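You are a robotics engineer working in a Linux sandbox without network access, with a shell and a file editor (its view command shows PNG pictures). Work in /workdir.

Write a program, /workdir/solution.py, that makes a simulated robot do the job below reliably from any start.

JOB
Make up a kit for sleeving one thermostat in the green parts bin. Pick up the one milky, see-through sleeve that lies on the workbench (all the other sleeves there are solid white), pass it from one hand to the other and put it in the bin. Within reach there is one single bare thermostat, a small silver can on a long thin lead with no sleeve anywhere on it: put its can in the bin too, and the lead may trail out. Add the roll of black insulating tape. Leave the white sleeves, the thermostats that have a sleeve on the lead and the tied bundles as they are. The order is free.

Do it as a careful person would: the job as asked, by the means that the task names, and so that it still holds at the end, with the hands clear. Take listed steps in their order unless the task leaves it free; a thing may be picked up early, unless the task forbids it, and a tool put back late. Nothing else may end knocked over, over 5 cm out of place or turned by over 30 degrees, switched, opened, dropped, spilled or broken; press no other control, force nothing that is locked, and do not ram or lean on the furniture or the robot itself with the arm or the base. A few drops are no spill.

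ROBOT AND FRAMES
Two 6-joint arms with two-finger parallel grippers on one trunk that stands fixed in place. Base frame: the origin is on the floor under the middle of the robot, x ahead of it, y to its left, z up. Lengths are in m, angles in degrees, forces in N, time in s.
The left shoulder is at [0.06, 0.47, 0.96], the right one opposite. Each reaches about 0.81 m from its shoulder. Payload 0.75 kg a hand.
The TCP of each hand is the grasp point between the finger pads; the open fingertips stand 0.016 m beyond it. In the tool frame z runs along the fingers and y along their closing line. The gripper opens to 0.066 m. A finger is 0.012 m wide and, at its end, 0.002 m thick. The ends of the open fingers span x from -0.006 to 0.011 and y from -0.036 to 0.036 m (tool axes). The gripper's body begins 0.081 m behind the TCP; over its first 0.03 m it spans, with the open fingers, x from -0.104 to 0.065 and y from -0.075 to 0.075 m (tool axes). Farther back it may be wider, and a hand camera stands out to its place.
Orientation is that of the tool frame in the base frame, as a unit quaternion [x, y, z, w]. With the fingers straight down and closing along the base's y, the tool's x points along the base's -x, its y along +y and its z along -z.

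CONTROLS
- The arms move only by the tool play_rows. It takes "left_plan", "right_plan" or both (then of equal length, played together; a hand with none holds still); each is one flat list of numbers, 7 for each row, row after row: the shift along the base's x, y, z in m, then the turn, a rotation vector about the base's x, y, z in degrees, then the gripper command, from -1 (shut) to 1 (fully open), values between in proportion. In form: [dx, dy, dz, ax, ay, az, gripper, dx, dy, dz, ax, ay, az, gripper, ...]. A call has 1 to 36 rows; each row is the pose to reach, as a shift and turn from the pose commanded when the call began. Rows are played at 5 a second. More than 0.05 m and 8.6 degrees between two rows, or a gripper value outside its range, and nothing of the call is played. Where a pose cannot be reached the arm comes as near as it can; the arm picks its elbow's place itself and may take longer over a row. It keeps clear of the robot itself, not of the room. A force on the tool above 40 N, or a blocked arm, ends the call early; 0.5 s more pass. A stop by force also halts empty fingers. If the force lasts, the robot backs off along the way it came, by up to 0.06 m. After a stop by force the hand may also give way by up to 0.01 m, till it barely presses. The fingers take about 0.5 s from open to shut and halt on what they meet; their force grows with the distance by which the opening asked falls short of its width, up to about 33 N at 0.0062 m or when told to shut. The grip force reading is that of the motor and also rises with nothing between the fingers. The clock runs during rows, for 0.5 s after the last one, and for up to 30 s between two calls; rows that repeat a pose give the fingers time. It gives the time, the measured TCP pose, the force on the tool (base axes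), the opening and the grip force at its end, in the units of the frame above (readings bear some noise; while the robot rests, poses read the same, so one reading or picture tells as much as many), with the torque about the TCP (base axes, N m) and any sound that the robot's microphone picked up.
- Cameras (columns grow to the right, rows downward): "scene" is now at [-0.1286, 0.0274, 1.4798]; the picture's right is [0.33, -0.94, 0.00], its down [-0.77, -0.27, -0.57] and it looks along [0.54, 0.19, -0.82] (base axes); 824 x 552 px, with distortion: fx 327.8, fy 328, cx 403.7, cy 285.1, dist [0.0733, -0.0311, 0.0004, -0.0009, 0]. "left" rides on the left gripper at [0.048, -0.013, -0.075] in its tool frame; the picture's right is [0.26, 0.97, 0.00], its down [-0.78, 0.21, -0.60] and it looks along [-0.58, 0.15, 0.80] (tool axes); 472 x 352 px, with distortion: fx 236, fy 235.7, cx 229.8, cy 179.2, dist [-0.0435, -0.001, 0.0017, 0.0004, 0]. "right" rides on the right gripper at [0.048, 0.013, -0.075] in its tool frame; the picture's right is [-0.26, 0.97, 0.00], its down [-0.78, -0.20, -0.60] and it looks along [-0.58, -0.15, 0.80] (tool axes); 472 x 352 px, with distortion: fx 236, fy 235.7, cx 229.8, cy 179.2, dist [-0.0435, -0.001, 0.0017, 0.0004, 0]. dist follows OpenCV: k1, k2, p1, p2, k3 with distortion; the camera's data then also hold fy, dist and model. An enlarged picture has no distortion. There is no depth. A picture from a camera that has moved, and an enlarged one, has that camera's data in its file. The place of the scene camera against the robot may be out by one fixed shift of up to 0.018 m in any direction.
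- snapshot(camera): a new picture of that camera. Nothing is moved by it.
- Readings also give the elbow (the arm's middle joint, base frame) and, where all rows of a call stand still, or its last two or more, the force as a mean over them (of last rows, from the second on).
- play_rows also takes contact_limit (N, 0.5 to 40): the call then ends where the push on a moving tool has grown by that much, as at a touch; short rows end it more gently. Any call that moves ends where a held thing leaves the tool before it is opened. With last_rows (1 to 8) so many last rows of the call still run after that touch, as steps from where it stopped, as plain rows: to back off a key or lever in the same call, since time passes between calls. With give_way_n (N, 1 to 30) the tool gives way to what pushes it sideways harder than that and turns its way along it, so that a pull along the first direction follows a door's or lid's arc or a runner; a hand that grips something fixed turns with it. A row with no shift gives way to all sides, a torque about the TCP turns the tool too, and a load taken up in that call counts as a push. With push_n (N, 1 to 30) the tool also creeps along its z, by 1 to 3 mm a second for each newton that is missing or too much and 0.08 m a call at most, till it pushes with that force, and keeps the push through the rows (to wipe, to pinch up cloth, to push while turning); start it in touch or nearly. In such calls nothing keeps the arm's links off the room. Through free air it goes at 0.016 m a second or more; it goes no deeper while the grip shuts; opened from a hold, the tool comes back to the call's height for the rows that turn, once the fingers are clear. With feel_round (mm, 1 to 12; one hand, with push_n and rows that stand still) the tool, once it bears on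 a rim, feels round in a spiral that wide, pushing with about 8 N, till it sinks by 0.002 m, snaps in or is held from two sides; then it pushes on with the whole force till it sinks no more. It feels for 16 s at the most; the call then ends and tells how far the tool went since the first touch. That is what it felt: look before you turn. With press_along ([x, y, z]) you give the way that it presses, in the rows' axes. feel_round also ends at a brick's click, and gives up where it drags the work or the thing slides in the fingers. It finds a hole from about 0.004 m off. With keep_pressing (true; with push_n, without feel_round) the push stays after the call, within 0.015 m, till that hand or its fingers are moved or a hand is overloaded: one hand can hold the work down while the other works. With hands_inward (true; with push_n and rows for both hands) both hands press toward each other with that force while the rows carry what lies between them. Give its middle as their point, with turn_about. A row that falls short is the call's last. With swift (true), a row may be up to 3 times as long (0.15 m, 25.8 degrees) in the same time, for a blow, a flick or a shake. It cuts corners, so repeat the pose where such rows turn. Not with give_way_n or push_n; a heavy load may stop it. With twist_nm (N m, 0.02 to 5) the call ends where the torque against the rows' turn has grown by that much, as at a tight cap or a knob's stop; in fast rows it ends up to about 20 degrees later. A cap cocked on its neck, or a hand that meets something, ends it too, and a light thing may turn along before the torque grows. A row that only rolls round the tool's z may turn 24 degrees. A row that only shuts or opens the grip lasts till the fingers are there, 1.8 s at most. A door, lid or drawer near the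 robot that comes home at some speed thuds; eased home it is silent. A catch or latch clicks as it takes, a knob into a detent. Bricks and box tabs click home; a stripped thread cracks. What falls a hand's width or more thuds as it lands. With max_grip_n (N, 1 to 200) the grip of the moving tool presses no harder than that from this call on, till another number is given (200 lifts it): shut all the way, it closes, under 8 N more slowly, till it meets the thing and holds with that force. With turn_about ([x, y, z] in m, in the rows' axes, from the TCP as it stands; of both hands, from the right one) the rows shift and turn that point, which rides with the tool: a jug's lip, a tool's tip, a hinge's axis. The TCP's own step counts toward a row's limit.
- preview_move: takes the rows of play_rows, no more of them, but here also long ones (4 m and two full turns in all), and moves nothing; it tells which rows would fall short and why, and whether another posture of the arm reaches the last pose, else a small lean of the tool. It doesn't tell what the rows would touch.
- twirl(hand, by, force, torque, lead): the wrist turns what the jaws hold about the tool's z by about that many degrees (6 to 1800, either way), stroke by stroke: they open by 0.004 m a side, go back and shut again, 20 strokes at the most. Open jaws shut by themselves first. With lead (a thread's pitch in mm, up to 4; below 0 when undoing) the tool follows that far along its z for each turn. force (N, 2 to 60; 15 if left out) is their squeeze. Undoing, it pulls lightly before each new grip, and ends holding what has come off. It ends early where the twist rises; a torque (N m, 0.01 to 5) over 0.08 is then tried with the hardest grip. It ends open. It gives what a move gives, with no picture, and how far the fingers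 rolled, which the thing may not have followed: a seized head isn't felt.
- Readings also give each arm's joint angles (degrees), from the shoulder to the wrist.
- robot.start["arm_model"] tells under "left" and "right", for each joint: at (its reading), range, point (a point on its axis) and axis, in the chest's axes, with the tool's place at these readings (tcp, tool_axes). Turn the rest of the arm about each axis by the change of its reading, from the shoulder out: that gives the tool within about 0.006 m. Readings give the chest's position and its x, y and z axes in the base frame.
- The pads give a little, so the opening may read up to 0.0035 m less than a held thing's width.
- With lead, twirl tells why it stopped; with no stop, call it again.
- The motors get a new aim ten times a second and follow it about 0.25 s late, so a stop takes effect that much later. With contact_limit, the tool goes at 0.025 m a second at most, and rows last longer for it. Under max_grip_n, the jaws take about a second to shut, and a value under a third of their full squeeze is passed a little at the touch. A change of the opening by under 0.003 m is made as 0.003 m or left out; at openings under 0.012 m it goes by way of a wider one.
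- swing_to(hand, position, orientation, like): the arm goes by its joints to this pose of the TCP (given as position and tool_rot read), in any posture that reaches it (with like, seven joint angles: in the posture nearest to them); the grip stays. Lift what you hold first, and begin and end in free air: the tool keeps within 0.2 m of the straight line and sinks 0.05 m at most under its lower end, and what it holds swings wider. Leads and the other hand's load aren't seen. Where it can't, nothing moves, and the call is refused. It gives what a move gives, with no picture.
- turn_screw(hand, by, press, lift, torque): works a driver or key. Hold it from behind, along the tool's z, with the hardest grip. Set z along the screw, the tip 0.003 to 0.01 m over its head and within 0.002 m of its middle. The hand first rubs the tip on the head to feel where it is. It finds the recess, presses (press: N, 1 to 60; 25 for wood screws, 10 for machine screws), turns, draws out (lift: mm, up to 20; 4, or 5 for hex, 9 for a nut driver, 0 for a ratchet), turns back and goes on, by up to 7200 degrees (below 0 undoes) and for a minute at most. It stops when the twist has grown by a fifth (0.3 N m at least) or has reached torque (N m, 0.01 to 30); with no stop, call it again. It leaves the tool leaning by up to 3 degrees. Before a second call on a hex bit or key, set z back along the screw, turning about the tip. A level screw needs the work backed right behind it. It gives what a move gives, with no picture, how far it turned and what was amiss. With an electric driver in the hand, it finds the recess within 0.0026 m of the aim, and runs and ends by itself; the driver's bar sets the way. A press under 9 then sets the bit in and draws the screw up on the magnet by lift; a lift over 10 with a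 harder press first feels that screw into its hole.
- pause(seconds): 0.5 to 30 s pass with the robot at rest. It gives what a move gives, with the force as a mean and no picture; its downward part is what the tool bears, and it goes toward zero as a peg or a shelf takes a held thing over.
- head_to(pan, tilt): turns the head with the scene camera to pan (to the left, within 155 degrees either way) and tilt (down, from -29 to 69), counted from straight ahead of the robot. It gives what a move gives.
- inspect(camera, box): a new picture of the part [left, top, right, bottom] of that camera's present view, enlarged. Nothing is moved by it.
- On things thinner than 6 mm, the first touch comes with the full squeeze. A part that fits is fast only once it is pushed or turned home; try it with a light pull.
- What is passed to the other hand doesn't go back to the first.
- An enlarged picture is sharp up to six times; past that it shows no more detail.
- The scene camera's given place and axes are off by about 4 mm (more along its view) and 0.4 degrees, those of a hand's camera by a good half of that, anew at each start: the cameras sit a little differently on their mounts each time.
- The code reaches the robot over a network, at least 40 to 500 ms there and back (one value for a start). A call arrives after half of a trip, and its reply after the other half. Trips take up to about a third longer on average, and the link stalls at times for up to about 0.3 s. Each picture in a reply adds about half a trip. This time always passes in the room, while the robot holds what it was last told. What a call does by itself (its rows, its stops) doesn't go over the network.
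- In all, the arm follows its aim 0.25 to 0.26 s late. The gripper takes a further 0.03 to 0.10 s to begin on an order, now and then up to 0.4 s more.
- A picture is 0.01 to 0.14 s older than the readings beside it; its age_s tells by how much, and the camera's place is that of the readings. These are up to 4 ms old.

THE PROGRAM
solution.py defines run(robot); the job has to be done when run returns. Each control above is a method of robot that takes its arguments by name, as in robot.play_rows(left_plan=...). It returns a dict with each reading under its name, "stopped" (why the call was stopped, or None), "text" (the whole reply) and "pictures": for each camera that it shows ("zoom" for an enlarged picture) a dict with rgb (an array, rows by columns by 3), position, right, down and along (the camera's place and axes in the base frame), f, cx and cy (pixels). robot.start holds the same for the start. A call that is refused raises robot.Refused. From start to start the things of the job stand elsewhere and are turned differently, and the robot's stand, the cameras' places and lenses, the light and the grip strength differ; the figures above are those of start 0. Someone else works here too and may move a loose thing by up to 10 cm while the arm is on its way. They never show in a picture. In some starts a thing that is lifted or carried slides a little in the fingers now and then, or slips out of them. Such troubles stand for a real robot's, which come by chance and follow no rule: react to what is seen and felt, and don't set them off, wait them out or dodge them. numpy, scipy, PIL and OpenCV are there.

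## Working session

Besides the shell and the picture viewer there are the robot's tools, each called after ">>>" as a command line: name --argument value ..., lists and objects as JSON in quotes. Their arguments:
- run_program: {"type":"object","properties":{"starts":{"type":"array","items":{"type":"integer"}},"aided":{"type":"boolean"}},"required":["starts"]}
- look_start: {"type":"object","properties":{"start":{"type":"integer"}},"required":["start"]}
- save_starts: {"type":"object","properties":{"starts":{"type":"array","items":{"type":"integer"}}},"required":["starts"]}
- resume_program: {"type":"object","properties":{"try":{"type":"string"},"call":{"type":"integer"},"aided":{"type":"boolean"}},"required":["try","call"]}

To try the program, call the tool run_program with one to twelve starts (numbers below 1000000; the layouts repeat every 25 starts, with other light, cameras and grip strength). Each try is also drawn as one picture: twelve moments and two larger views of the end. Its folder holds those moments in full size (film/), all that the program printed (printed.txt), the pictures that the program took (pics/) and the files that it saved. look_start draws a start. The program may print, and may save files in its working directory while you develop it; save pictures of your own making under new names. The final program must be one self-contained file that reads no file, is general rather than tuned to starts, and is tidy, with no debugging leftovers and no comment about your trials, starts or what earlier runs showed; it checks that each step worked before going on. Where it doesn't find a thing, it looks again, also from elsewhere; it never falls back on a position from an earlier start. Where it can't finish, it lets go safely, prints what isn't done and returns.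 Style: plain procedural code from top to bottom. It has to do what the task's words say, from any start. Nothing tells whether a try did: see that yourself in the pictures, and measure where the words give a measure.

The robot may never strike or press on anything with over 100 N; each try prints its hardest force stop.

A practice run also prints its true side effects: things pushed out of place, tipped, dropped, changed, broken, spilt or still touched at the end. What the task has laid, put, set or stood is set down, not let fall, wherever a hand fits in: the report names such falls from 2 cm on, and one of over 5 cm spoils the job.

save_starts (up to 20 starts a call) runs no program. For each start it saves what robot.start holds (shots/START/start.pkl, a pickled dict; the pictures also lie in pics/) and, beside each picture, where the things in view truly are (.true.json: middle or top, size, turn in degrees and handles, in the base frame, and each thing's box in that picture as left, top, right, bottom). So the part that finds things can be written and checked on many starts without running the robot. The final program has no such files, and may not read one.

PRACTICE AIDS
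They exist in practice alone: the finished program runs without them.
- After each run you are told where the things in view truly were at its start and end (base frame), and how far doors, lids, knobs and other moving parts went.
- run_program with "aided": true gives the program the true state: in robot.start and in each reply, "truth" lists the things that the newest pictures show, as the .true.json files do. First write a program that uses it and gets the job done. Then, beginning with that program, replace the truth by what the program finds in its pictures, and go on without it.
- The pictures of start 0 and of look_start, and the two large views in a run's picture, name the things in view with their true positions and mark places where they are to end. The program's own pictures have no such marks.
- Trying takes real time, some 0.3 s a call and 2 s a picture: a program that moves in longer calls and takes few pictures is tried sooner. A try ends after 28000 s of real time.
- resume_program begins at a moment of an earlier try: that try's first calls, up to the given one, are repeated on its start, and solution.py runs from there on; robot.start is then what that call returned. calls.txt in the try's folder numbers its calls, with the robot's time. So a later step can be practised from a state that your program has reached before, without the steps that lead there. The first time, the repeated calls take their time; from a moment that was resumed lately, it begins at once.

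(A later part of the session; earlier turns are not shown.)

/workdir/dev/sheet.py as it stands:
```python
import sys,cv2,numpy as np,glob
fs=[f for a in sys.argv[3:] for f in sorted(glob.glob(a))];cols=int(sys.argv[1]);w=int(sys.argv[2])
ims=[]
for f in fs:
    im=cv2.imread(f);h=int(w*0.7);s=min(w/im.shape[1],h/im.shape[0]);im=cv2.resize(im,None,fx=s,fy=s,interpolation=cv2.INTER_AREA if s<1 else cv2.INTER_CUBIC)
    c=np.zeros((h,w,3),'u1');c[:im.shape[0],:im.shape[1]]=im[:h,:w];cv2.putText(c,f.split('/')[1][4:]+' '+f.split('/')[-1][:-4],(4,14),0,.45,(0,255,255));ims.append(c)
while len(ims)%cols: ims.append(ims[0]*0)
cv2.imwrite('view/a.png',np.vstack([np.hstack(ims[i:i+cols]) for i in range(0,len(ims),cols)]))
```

>>> run_program --starts '[36,42,52,41,28,29,31,33]'

```text
start 36: the program ran to its end; ended at 424 s after 145 calls; force stops 1, the hardest at 40 N; side effects: none; picture: runs/023_start36/film.png
truly, at the start (base frame, m): milky sleeve middle [0.524, 0.04, 0.782], turned -90.0 degrees; green parts bin middle [0.58, -0.12, 0.842], turned -90.0 degrees; thermostat middle [0.617, 0.064, 0.789], turned -104.0 degrees; insulating tape middle [0.466, 0.048, 0.789], turned -96.0 degrees; half-sleeved thermostat middle [0.402, -0.029, 0.789], turned 4.0 degrees; lead wire middle [0.39, 0.203, 0.782]; half-fitted sleeve middle [0.382, 0.213, 0.782], turned 84.0 degrees; sleeved thermostat middle [0.438, 0.127, 0.789], turned -102.0 degrees; sleeved thermostat middle [0.472, 0.143, 0.789], turned -82.0 degrees; sleeved thermostat middle [0.463, 0.186, 0.789], turned -76.0 degrees; sleeved thermostat middle [0.451, 0.23, 0.789], turned -90.0 degrees; fitted sleeve middle [0.491, 0.125, 0.785], turned 5.0 degrees; sleeved thermostat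 middle [0.489, 0.172, 0.789], turned -130.0 degrees; fitted sleeve middle [0.526, 0.153, 0.785], turned 12.0 degrees; fitted sleeve middle [0.517, 0.19, 0.785], turned 0.0 degrees; fitted sleeve middle [0.504, 0.222, 0.785], turned -13.0 degrees
truly, at the end (base frame, m): milky sleeve middle [0.552, -0.119, 0.786], turned 141.0 degrees; green parts bin middle [0.58, -0.12, 0.842], turned -90.0 degrees; thermostat middle [0.52, -0.117, 0.788], turned -121.0 degrees; insulating tape middle [0.581, -0.116, 0.796], turned -91.0 degrees; wide sleeve bundle middle [0.428, -0.428, 0.809], turned -90.0 degrees; half-fitted sleeve middle [0.382, 0.213, 0.782], turned 84.0 degrees; sleeve middle [0.52, 0.383, 0.782], turned -44.0 degrees; sleeve middle [0.523, 0.362, 0.782], turned 132.0 degrees; lead wire middle [0.39, 0.203, 0.782]; sleeve middle [0.547, 0.418, 0.782], turned 168.0 degrees; sleeved thermostat middle [0.451, 0.23, 0.789], turned -90.0 degrees; sleeve middle [0.547, 0.382, 0.784], turned -40.0 degrees; sleeve middle [0.56, 0.504, 0.782], turned -28.0 degrees
eeve 1 187 | STOPPED stopped in row 3 (right hand): the force on the tool passed its limit at 40 N (the readings are from after the stop); the commanded pose is now the measured one 258.4
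tape 1 286 | stat 2 413 |

start 42: the program ran to its end; ended at 396 s after 138 calls; force stops 0; side effects: none; picture: runs/023_start42/film.png
truly, at the start (base frame, m): milky sleeve middle [0.574, 0.14, 0.782], turned -90.0 degrees; green parts bin middle [0.63, -0.02, 0.842], turned -90.0 degrees; thermostat middle [0.667, 0.164, 0.789], turned -104.0 degrees; insulating tape middle [0.51, 0.133, 0.789], turned 140.0 degrees; half-sleeved thermostat middle [0.452, 0.071, 0.789], turned 4.0 degrees; sleeved thermostat middle [0.488, 0.227, 0.789], turned -102.0 degrees; lead wire middle [0.44, 0.303, 0.782]; half-fitted sleeve middle [0.432, 0.313, 0.782], turned 84.0 degrees; sleeved thermostat middle [0.522, 0.243, 0.789], turned -82.0 degrees; sleeved thermostat middle [0.513, 0.286, 0.789], turned -76.0 degrees; fitted sleeve middle [0.541, 0.225, 0.785], turned 5.0 degrees; sleeved thermostat middle [0.501, 0.329, 0.789], turned -90.0 degrees; sleeved thermostat middle [0.539, 0.272, 0.789], turned -130.0 degrees; fitted sleeve middle [0.576, 0.253, 0.785], turned 12.0 degrees; fitted sleeve middle [0.567, 0.29, 0.785], turned 0.0 degrees; fitted sleeve middle [0.587, 0.248, 0.788], turned -20.0 degrees
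truly, at the end (base frame, m): milky sleeve middle [0.57, -0.015, 0.787], turned 77.0 degrees; green parts bin middle [0.63, -0.02, 0.842], turned -90.0 degrees; thermostat middle [0.562, 0.007, 0.813], turned -122.0 degrees; insulating tape middle [0.598, -0.004, 0.796], turned 81.0 degrees; wide sleeve bundle middle [0.478, -0.328, 0.809], turned -90.0 degrees; half-fitted sleeve middle [0.432, 0.313, 0.782], turned 84.0 degrees; lead wire middle [0.44, 0.303, 0.782]; sleeved thermostat middle [0.501, 0.329, 0.789], turned -90.0 degrees; sleeved thermostat middle [0.513, 0.286, 0.789], turned -76.0 degrees
eeve 1 181 | tape 1 272 | stat 2 388 |

start 52: the program ran to its end; ended at 333 s after 138 calls; force stops 0; side effects: none; picture: runs/023_start52/film.png
truly, at the start (base frame, m): milky sleeve middle [0.524, 0.19, 0.782], turned -90.0 degrees; green parts bin middle [0.58, 0.03, 0.842], turned -90.0 degrees; thermostat middle [0.617, 0.214, 0.789], turned -104.0 degrees; insulating tape middle [0.442, 0.198, 0.789], turned 175.0 degrees; sleeved thermostat middle [0.438, 0.277, 0.789], turned -102.0 degrees; lead wire middle [0.39, 0.353, 0.782]; half-fitted sleeve middle [0.382, 0.363, 0.782], turned 84.0 degrees; sleeved thermostat middle [0.472, 0.293, 0.789], turned -82.0 degrees; sleeved thermostat middle [0.463, 0.336, 0.789], turned -76.0 degrees; half-sleeved thermostat middle [0.402, 0.121, 0.789], turned 4.0 degrees; sleeved thermostat middle [0.451, 0.38, 0.789], turned -90.0 degrees; fitted sleeve middle [0.491, 0.275, 0.785], turned 5.0 degrees; sleeved thermostat middle [0.489, 0.322, 0.789], turned -130.0 degrees; fitted sleeve middle [0.526, 0.303, 0.785], turned 12.0 degrees; fitted sleeve middle [0.517, 0.34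, 0.785], turned 0.0 degrees; fitted sleeve middle [0.537, 0.298, 0.788], turned -20.0 degrees
truly, at the end (base frame, m): green parts bin middle [0.58, 0.03, 0.842], turned -90.0 degrees; thermostat middle [0.524, 0.057, 0.793], turned -109.0 degrees; insulating tape middle [0.527, 0.009, 0.797], turned 85.0 degrees; half-fitted sleeve middle [0.382, 0.363, 0.782], turned 84.0 degrees; lead wire middle [0.39, 0.353, 0.782]; sleeved thermostat middle [0.451, 0.38, 0.789], turned -90.0 degrees; wide sleeve bundle middle [0.428, -0.278, 0.809], turned -90.0 degrees; sleeved thermostat middle [0.463, 0.336, 0.789], turned -76.0 degrees; sleeved thermostat middle [0.438, 0.277, 0.789], turned -102.0 degrees; fitted sleeve middle [0.504, 0.372, 0.785], turned -13.0 degrees; sleeved thermostat middle [0.489, 0.322, 0.789], turned -130.0 degrees; sleeve middle [0.518, 0.439, 0.782], turned -157.0 degrees; sleeved thermostat middle [0.472, 0.293, 0.789], turned -82.0 degrees; sleeve middle [0.524, 0.512, 0.782], turned 132.0 degrees; sleeve middle [0.52, 0.533, 0.782], turned -44.0 degrees; fitted sleeve middle [0.517, 0.34, 0.785], turned 0.0 degrees
eeve 1 154 | tape 1 230 | stat 2 326 |

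start 41: the program ran to its end; ended at 609 s after 192 calls; force stops 0; side effects: none; picture: runs/023_start41/film.png
truly, at the start (base frame, m): milky sleeve middle [0.524, 0.09, 0.782], turned -90.0 degrees; green parts bin middle [0.58, -0.07, 0.842], turned -90.0 degrees; thermostat middle [0.617, 0.114, 0.789], turned -104.0 degrees; insulating tape middle [0.455, 0.081, 0.789], turned -11.0 degrees; half-sleeved thermostat middle [0.402, 0.021, 0.789], turned 4.0 degrees; sleeved thermostat middle [0.438, 0.177, 0.789], turned -102.0 degrees; lead wire middle [0.39, 0.253, 0.782]; half-fitted sleeve middle [0.382, 0.263, 0.782], turned 84.0 degrees; sleeved thermostat middle [0.472, 0.193, 0.789], turned -82.0 degrees; sleeved thermostat middle [0.463, 0.236, 0.789], turned -76.0 degrees; sleeved thermostat middle [0.451, 0.28, 0.789], turned -90.0 degrees; sleeved thermostat middle [0.489, 0.222, 0.789], turned -130.0 degrees; fitted sleeve middle [0.491, 0.175, 0.785], turned 5.0 degrees; fitted sleeve middle [0.517, 0.24, 0.785], turned 0.0 degrees; fitted sleeve middle [0.504, 0.272, 0.785], turned -13.0 degrees; fitted sleeve middle [0.526, 0.203, 0.785], turned 12.0 degrees
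truly, at the end (base frame, m): milky sleeve middle [0.53, -0.08, 0.786], turned 131.0 degrees; green parts bin middle [0.58, -0.07, 0.842], turned -90.0 degrees; thermostat middle [0.554, -0.049, 0.788], turned -109.0 degrees; insulating tape middle [0.507, -0.058, 0.798], turned -81.0 degrees; wide sleeve bundle middle [0.429, -0.378, 0.809], turned -90.0 degrees; half-fitted sleeve middle [0.382, 0.263, 0.782], turned 84.0 degrees; lead wire middle [0.39, 0.253, 0.782]; sleeved thermostat middle [0.451, 0.28, 0.789], turned -90.0 degrees; sleeve middle [0.52, 0.433, 0.782], turned -44.0 degrees; sleeve middle [0.523, 0.412, 0.782], turned 132.0 degrees; sleeve middle [0.518, 0.339, 0.782], turned -157.0 degrees; sleeve middle [0.547, 0.432, 0.784], turned -40.0 degrees; sleeve middle [0.547, 0.468, 0.782], turned 168.0 degrees; sleeved thermostat middle [0.463, 0.236, 0.789], turned -76.0 degrees; sleeve middle [0.556, 0.432, 0.782], turned -45.0 degrees; fitted sleeve middle [0.504, 0.272, 0.785], turned -13.0 degrees
eeve 1 157 | stat 2 513 | tape 1 603 |

start 28: the program ran to its end; ended at 342 s after 139 calls; force stops 0; side effects: milky sleeve was let fall 3 cm into its place; picture: runs/023_start28/film.png
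truly, at the start (base frame, m): milky sleeve middle [0.574, 0.14, 0.782], turned -90.0 degrees; green parts bin middle [0.63, -0.02, 0.842], turned -90.0 degrees; thermostat middle [0.667, 0.164, 0.789], turned -104.0 degrees; insulating tape middle [0.516, 0.137, 0.789], turned -163.0 degrees; half-sleeved thermostat middle [0.452, 0.071, 0.789], turned 4.0 degrees; sleeved thermostat middle [0.488, 0.227, 0.789], turned -102.0 degrees; lead wire middle [0.44, 0.303, 0.782]; half-fitted sleeve middle [0.432, 0.313, 0.782], turned 84.0 degrees; sleeved thermostat middle [0.522, 0.243, 0.789], turned -82.0 degrees; sleeved thermostat middle [0.513, 0.286, 0.789], turned -76.0 degrees; fitted sleeve middle [0.541, 0.225, 0.785], turned 5.0 degrees; sleeved thermostat middle [0.539, 0.272, 0.789], turned -130.0 degrees; sleeved thermostat middle [0.501, 0.33, 0.789], turned -90.0 degrees; fitted sleeve middle [0.576, 0.253, 0.785], turned 12.0 degrees; fitted sleeve middle [0.587, 0.248, 0.788], turned -19.0 degrees; fitted sleeve middle [0.567, 0.29, 0.785], turned 0.0 degrees
truly, at the end (base frame, m): milky sleeve middle [0.572, -0.006, 0.786], turned 76.0 degrees; green parts bin middle [0.63, -0.02, 0.842], turned -90.0 degrees; thermostat middle [0.563, 0.002, 0.814], turned -111.0 degrees; insulating tape middle [0.594, 0.0, 0.797], turned 127.0 degrees; wide sleeve bundle middle [0.479, -0.328, 0.809], turned -90.0 degrees; half-fitted sleeve middle [0.432, 0.313, 0.782], turned 84.0 degrees; lead wire middle [0.44, 0.303, 0.782]; sleeved thermostat middle [0.501, 0.33, 0.789], turned -90.0 degrees; sleeved thermostat middle [0.513, 0.286, 0.789], turned -76.0 degrees
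eeve 1 159 | tape 1 237 | stat 2 336 |

start 29: the program ran to its end; ended at 412 s after 146 calls; force stops 0; side effects: none; picture: runs/023_start29/film.png
truly, at the start (base frame, m): milky sleeve middle [0.524, 0.14, 0.782], turned -90.0 degrees; green parts bin middle [0.58, -0.02, 0.842], turned -90.0 degrees; thermostat middle [0.617, 0.164, 0.789], turned -104.0 degrees; insulating tape middle [0.458, 0.139, 0.789], turned -5.0 degrees; sleeved thermostat middle [0.438, 0.227, 0.789], turned -102.0 degrees; lead wire middle [0.39, 0.303, 0.782]; half-fitted sleeve middle [0.382, 0.313, 0.782], turned 84.0 degrees; sleeved thermostat middle [0.472, 0.243, 0.789], turned -82.0 degrees; sleeved thermostat middle [0.463, 0.286, 0.789], turned -76.0 degrees; sleeved thermostat middle [0.451, 0.33, 0.789], turned -90.0 degrees; sleeved thermostat middle [0.489, 0.272, 0.789], turned -130.0 degrees; fitted sleeve middle [0.491, 0.225, 0.785], turned 5.0 degrees; half-sleeved thermostat middle [0.402, 0.071, 0.789], turned 4.0 degrees; fitted sleeve middle [0.517, 0.29, 0.785], turned 0.0 degrees; fitted sleeve middle [0.504, 0.322, 0.785], turned -13.0 degrees; fitted sleeve middle [0.526, 0.253, 0.785], turned 12.0 degrees
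truly, at the end (base frame, m): milky sleeve middle [0.541, -0.006, 0.786], turned 119.0 degrees; green parts bin middle [0.58, -0.02, 0.842], turned -90.0 degrees; thermostat middle [0.518, -0.001, 0.788], turned -126.0 degrees; insulating tape middle [0.548, -0.056, 0.796], turned -41.0 degrees; wide sleeve bundle middle [0.428, -0.328, 0.809], turned -90.0 degrees; half-fitted sleeve middle [0.382, 0.313, 0.782], turned 84.0 degrees; lead wire middle [0.39, 0.303, 0.782]; sleeved thermostat middle [0.451, 0.33, 0.789], turned -90.0 degrees; sleeved thermostat middle [0.463, 0.286, 0.789], turned -76.0 degrees; sleeve middle [0.52, 0.483, 0.782], turned -44.0 degrees; sleeve middle [0.524, 0.462, 0.782], turned 132.0 degrees; sleeve middle [0.518, 0.389, 0.782], turned -157.0 degrees; fitted sleeve middle [0.504, 0.322, 0.785], turned -13.0 degrees; sleeved thermostat middle [0.438, 0.227, 0.789], turned -102.0 degrees; sleeved thermostat middle [0.489, 0.272, 0.789], turned -130.0 degrees; sleeve middle [0.547, 0.482, 0.784], turned -40.0 degrees
eeve 1 184 | tape 1 279 | stat 2 400 |

start 31: the program ran to its end; ended at 343 s after 138 calls; force stops 0; side effects: none; picture: runs/023_start31/film.png
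truly, at the start (base frame, m): milky sleeve middle [0.524, 0.09, 0.782], turned -90.0 degrees; green parts bin middle [0.58, -0.07, 0.842], turned -90.0 degrees; thermostat middle [0.617, 0.114, 0.789], turned -104.0 degrees; insulating tape middle [0.463, 0.079, 0.789], turned -5.0 degrees; half-sleeved thermostat middle [0.402, 0.021, 0.789], turned 4.0 degrees; sleeved thermostat middle [0.438, 0.177, 0.789], turned -102.0 degrees; lead wire middle [0.39, 0.253, 0.782]; half-fitted sleeve middle [0.382, 0.263, 0.782], turned 84.0 degrees; sleeved thermostat middle [0.472, 0.193, 0.789], turned -82.0 degrees; sleeved thermostat middle [0.463, 0.236, 0.789], turned -76.0 degrees; fitted sleeve middle [0.491, 0.175, 0.785], turned 5.0 degrees; sleeved thermostat middle [0.451, 0.28, 0.789], turned -90.0 degrees; sleeved thermostat middle [0.489, 0.222, 0.789], turned -130.0 degrees; fitted sleeve middle [0.526, 0.203, 0.785], turned 12.0 degrees; wide sleeve bundle middle [0.428, -0.378, 0.809], turned -90.0 degrees; fitted sleeve middle [0.537, 0.198, 0.788], turned -20.0 degrees
truly, at the end (base frame, m): milky sleeve middle [0.539, -0.082, 0.786], turned 130.0 degrees; green parts bin middle [0.58, -0.07, 0.842], turned -90.0 degrees; thermostat middle [0.516, -0.057, 0.793], turned -107.0 degrees; insulating tape middle [0.598, -0.054, 0.793], turned -30.0 degrees; wide sleeve bundle middle [0.428, -0.378, 0.809], turned -90.0 degrees; half-fitted sleeve middle [0.382, 0.263, 0.782], turned 84.0 degrees; lead wire middle [0.39, 0.253, 0.782]; sleeved thermostat middle [0.451, 0.28, 0.789], turned -90.0 degrees; sleeve middle [0.52, 0.433, 0.782], turned -44.0 degrees; sleeve middle [0.524, 0.412, 0.782], turned 132.0 degrees; sleeve middle [0.518, 0.339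, 0.782], turned -157.0 degrees; sleeve middle [0.547, 0.432, 0.784], turned -40.0 degrees; sleeve middle [0.547, 0.468, 0.782], turned 168.0 degrees; sleeved thermostat middle [0.463, 0.236, 0.789], turned -76.0 degrees; sleeve middle [0.556, 0.432, 0.782], turned -45.0 degrees; fitted sleeve middle [0.504, 0.272, 0.785], turned -13.0 degrees
eeve 1 153 | tape 1 238 | stat 2 337 |

start 33: the program ran to its end; ended at 376 s after 139 calls; force stops 1, the hardest at 40 N; side effects: milky sleeve was dropped, not set down; milky sleeve was let fall 7 cm into its place; picture: runs/023_start33/film.png
truly, at the start (base frame, m): milky sleeve middle [0.524, 0.14, 0.782], turned -90.0 degrees; green parts bin middle [0.58, -0.02, 0.842], turned -90.0 degrees; thermostat middle [0.617, 0.164, 0.789], turned -104.0 degrees; insulating tape middle [0.448, 0.141, 0.789], turned 40.0 degrees; sleeved thermostat middle [0.438, 0.227, 0.789], turned -102.0 degrees; half-sleeved thermostat middle [0.402, 0.071, 0.789], turned 4.0 degrees; lead wire middle [0.39, 0.303, 0.782]; half-fitted sleeve middle [0.382, 0.313, 0.782], turned 84.0 degrees; sleeved thermostat middle [0.472, 0.243, 0.789], turned -82.0 degrees; sleeved thermostat middle [0.463, 0.286, 0.789], turned -76.0 degrees; fitted sleeve middle [0.491, 0.225, 0.785], turned 5.0 degrees; sleeved thermostat middle [0.451, 0.33, 0.789], turned -90.0 degrees; sleeved thermostat middle [0.489, 0.272, 0.789], turned -130.0 degrees; fitted sleeve middle [0.526, 0.253, 0.785], turned 12.0 degrees; fitted sleeve middle [0.537, 0.248, 0.788], turned -19.0 degrees; fitted sleeve middle [0.517, 0.29, 0.785], turned 0.0 degrees
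truly, at the end (base frame, m): milky sleeve middle [0.38, 0.107, 0.785], turned -177.0 degrees; green parts bin middle [0.536, -0.021, 0.842], turned -94.0 degrees; thermostat middle [0.503, 0.004, 0.788], turned -99.0 degrees; insulating tape middle [0.502, -0.043, 0.793], turned -36.0 degrees; wide sleeve bundle middle [0.429, -0.328, 0.809], turned -90.0 degrees; half-fitted sleeve middle [0.382, 0.313, 0.782], turned 84.0 degrees; lead wire middle [0.389, 0.303, 0.782]; sleeved thermostat middle [0.451, 0.33, 0.789], turned -90.0 degrees; sleeved thermostat middle [0.463, 0.286, 0.789], turned -76.0 degrees; sleeve middle [0.52, 0.483, 0.782], turned -44.0 degrees; sleeve middle [0.523, 0.462, 0.782], turned 132.0 degrees; sleeve middle [0.518, 0.389, 0.782], turned -157.0 degrees; fitted sleeve middle [0.504, 0.322, 0.785], turned -13.0 degrees; sleeved thermostat middle [0.438, 0.227, 0.789], turned -102.0 degrees; sleeve middle [0.547, 0.482, 0.784], turned -40.0 degrees; sleeved thermostat middle [0.489, 0.272, 0.789], turned -130.0 degrees
eeve 1 158 | STOPPED stopped in row 3 (left hand): the force on the tool passed its limit at 40 N (the readings are from after the stop); the commanded pose is now the measured one 223.3
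tape 1 251 | stat 2 365 | Not done: the sleeve wasn't passed from one hand to the other.
```

```bash
cd /workdir && sed -n '/milky sleeve 0/,/===== tape/p' runs/023_start33/notes.txt | grep -v "^travel" | cut -c1-170; python3 dev/sheet.py 4 440 $(ls runs/023_start33/look*.jpg | sed -n '1p;7,17p')
```

```text
===== milky sleeve 0 52.1
sleeve? [0.543 0.134 0.782] 0 41 [0. 0.]
grasp left [ 0 -4  0] 0.001735 0 0
move right 63.1 [-1.2 -0.2 -1.9] [-0.802  0.229  0.229] 0.066 False F 12
grip left 64.7 0.02 0.0201 0 None
move left 71.1 [3.1 0.7 1.8] [-0.211 -0.251  0.003] 0.0201 False F 26
look left True [ 1.  -0.3 -1.4] [ 0.548 -0.298 -0.119] [1.3 1.2 1.1] 608/657 26/26
   -> look07 [0.541 0.176 0.877]
sleeve evidence 14 0.8525 0 [0. 0.]
move left 73.5 [ 0.8  1.1 -1.1] [ 0.252  0.098 -0.18 ] 0.0201 False F 11
look left True [ 0.413  0.174 -0.075] [ 0.215  0.016 -0.035] [1.1 0.9 1.4] 233/253 32/32
   -> look08 [0.539 0.174 0.835]
sleeve evidence 14 0.9238 0 [0. 0.]
move left 77 [-0.7 -1.1  2.5] [-0.228 -0.37  -0.319] 0.0201 True F 14
grip left 78.9 0 0.0036 27.1 None
move left 81.2 [-2.  -0.4 -1. ] [ 0.127  0.228 -0.281] 0.0036 False F 10
pass -1 0.008476 [  -5.     0.3   20.6  -29.4  -38.8 -141. ]
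pass 1 0.02951 [  3.   25.2  69.3  12.1 -66.9 -29.4]
move left 91.3 [ 0.9 -0.4 -1.8] [0.22  0.068 0.553] 0.0036 False F 9
look left False [ 0.465  0.163 -0.508] [0.104 0.014 0.229] [2.5 2.3 1.8] 0/45 165/272
   -> look10 [0.471 0.102 0.849]
grip right 93.5 0.04 0.0399 0.1 None
move right 105.4 [ 0.9 -2.3 -1. ] [ 0.364 -0.201 -0.29 ] 0.0399 False F 17
look right False [ 0.002 -0.     0.   ] [-0. -0. -0.] [4.4 4.2 4.8] 0/2 0/529
   -> look11 [0.426 0.022 0.917]
move right 108.3 [-0.7  0.2  1. ] [ 0.046 -0.316 -0.023] 0.0399 False F 18
move right 110.3 [-0.268  0.355  0.599] [ 0.037 -0.189 -0.076] 0.0402 False F 20
grip right 116.8 0 0.0078 27.2 None
grip left 118.3 0.04 0.0396 0.1 None
move left 120.9 [ 1.3 -0.3  2.8] [-0.446 -0.276  0.186] 0.0396 False F 9
move left 129.8 [-1.6 -0.3  0.1] [ 0.229 -0.     0.   ] 0.0396 False F 13
move right 140.4 [0.7 0.8 0.1] [-0.344  0.458  0.115] 0 False F 12
chart -> 13 [ 0.55  -0.029  0.78 ] -3.821 0.003461
peep 4.578e-05 [ -40.     0.   281.1   16.3    4.3 -150.1]
grip right 145.7 0.066 0.066 0.2 None
move right 157.6 [1.5 2.5 1.3] [ 0.828 -0.074  0.402] 0.066 False F 29
look right True [ 2.5 -7.1 -1.7] [ 0.371 -0.266  0.399] [2.  0.6 0.6] 224/303 305/305
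   -> look14 [ 0.489 -0.037  0.974]
area 2510 False
===== tape 0 157.6
```

View /workdir/view/a.png

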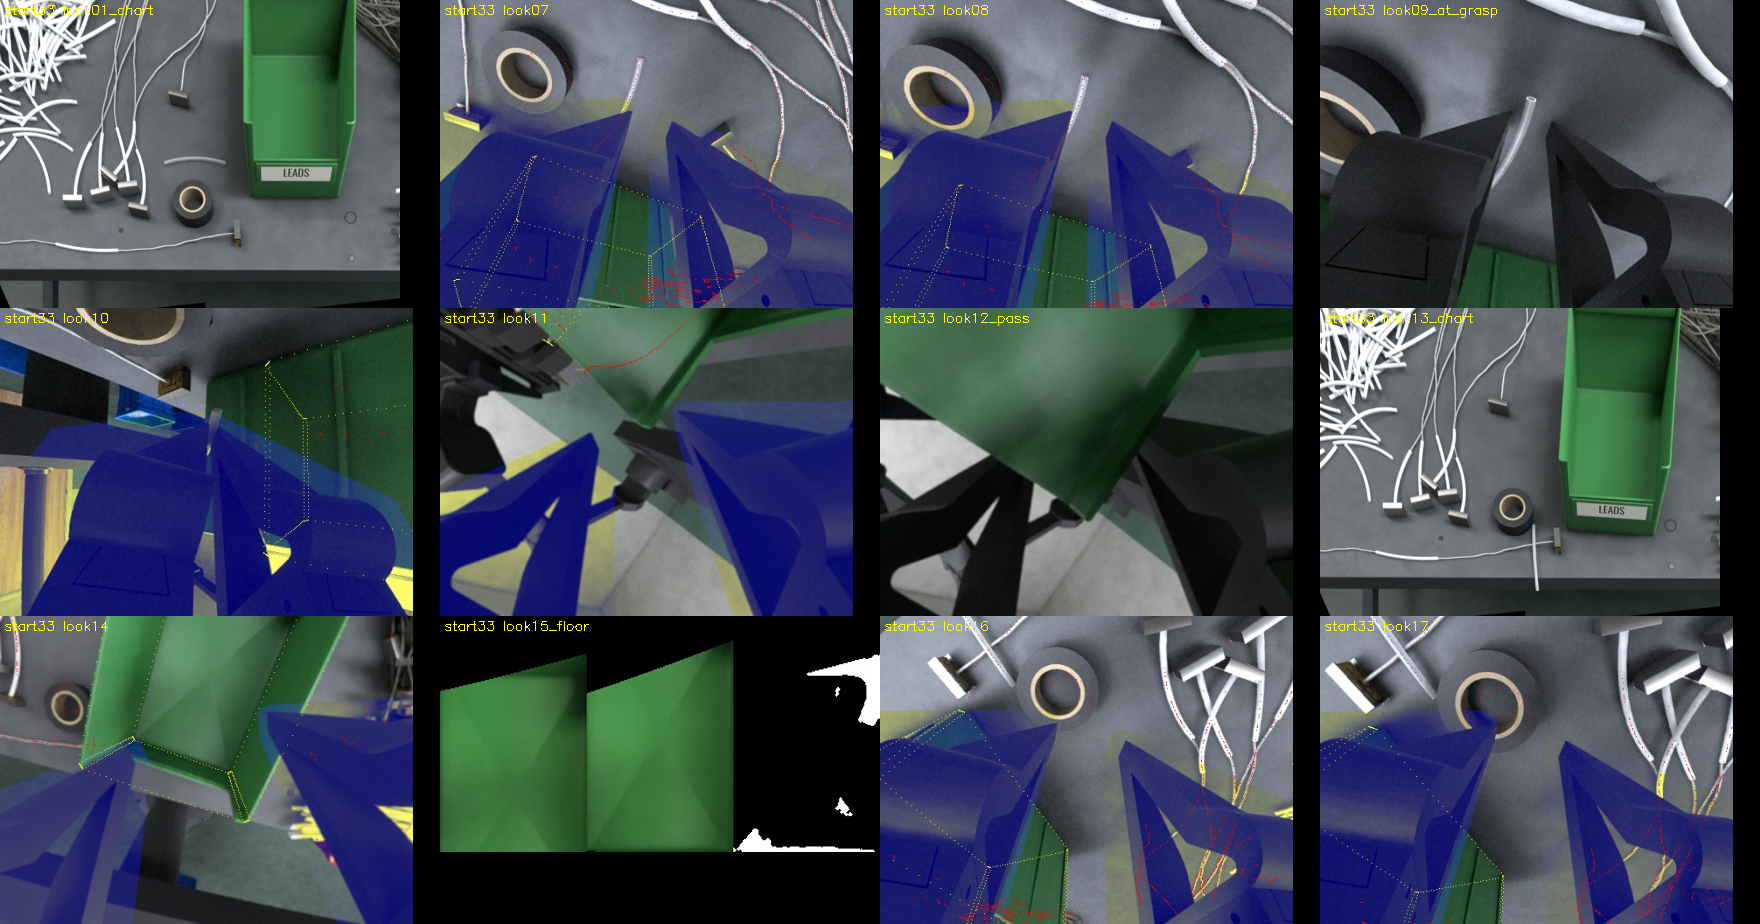

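```bash
cd /workdir && sed -n '/===== tape 0/,/===== bare/p' runs/023_start41/notes.txt | grep -v "^travel\|^move\|->" | cut -c1-150 | head -40; grep -A14 "placing right" runs/023_start28/notes.txt | head -14 | cut -c1-150; python3 dev/sheet.py 4 440 $(ls runs/023_start41/look*chart.jpg | sed -n '1,3p') $(ls runs/023_start41/look*chart.jpg | tail -2 | head -1) $(ls runs/023_start28/look*.jpg | sed -n '12,19p')
```

```text
===== tape 0 157.2
grasp left [6 0 0] 0.0003073 0 0
placing left 0.04664 [-69.9  19.1  80.6  50.4  -7.2 -94.1] low 23 mean 53 top 83
grasp left [17  0  0] 0.001019 0 0
placing left 0.0508 [-65.8  -6.4  76.4  45.  -17.6  75.9] low 20 mean 49 top 78
grasp right [ 18 -20  12] 0.01835 0 0.0007931
placing right 0.01298 [-13.8  16.9  32.6  19.5  11.5  58.3] low 0 mean 11 top 21
grasp right [ 18  20 -12] 0.02826 0 0.004719
placing right 0.02249 [-69.  -12.1  47.5   6.1   0.6 -92.5] low 5 mean 24 top 43
grip right 185.2 0.035 0.0347 0 None
look right True [ 3.  -0.5  0.3] [ 0.308 -0.158 -0.071] [1.5 0.6 2. ] 82/163 107/107
tape seen None
===== tape 1 205
grasp left [6 0 0] 0.0003073 0 0
placing left 0.04661 [-69.3  19.1  80.6  50.8  -5.9 -94. ] low 22 mean 53 top 83
grasp left [17  0  0] 0.001019 0 0
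placing left 0.0508 [-65.8  -6.4  76.4  45.  -17.6  75.9] low 20 mean 49 top 78
grasp right [ 18 -20  12] 0.01835 0 0.0007931
placing right 0.01517 [-49.8  29.6  36.6  10.7  13.2  79.4] low 1 mean 14 top 26
grasp right [ 18  20 -12] 0.02827 0 0.004719
placing right 0.02186 [-66.5 -10.9  45.7  10.4  -3.1 -92.3] low 4 mean 24 top 45
grip right 230.4 0.035 0.0347 0 None
look right True [ 0.498 -0.033 -0.006] [ 0.233 -0.003  0.085] [1.7 0.7 2.7] 74/127 104/104
tape seen None
===== tape 2 246.6
grasp left [6 0 0] 0.0003073 0 0
placing left 0.0464 [-69.2  18.5  80.3  50.3  -6.9 -94.5] low 22 mean 52 top 82
grasp left [17  0  0] 0.001019 0 0
placing left 0.0508 [-65.8  -6.4  76.4  45.  -17.6  75.9] low 20 mean 49 top 78
grasp right [ 18 -20  12] 0.01834 0 0.0007931
placing right 0.01572 [-55.1  31.4  39.3   9.6  14.2  73.5] low 2 mean 15 top 29
grasp right [ 18  20 -12] 0.02827 0 0.004719
placing right 0.02173 [-62.6 -14.   45.7  10.3  -2.4 -85.2] low 3 mean 24 top 45
grip right 271.7 0.035 0.0347 0 None
look right True [ 0.355 -0.319 -0.296] [ 0.06  -0.013  0.17 ] [1.9 0.8 3.1] 78/156 96/96
tape seen None
===== tape 3 288.1
grasp left [6 0 0] 0.0003073 0 0
placing left 0.04664 [-69.9  19.1  80.6  50.4  -7.2 -94.1] low 23 mean 53 top 83
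grasp left [17  0  0] 0.001019 0 0
placing right 0.04965 [-52.   15.2  63.7  35.   13.3  62. ] low -8 mean 32 top 66
travel right 0.2 0.018
move right 128 [-0.7 -0.2 -4.6] [-0.706  0.523  0.23 ] 0.0032 False F 27
look right True [-1.8  2.7  0.8] [0.478 0.241 0.099] [1.3 1.2 1.5] 213/395 269/269
   -> look13 [ 0.5 -0.   1. ]
travel right 0 0.018
move right 130.2 [-0.3 -0.2  2.7] [0.006 0.223 0.048] 0.0032 False F 30
look right True [ 2.4  0.5 -0. ] [-0.046  0.142 -0.084] [1.2 1.  1. ] 76/177 325/325
   -> look14 [ 0.556 -0.027  0.996]
move right 135 [-0.2  3.9  8.7] [ 0.293 -0.823  0.275] 0.0032 True F 27
grip right 137 0.0152 0.0153 0.1 None
move right 142.2 [-0.7  1.1 -4.2] [-0.252  0.072 -0.07 ] 0.0153 False F 30
move right 148 [-0.1 -0.   2.9] [-0.229  0.344  0.115] 0.0153 False F 13
chart -> 17 [ 0.636 -0.011  0.78 ] 0.4098 0.00536
```

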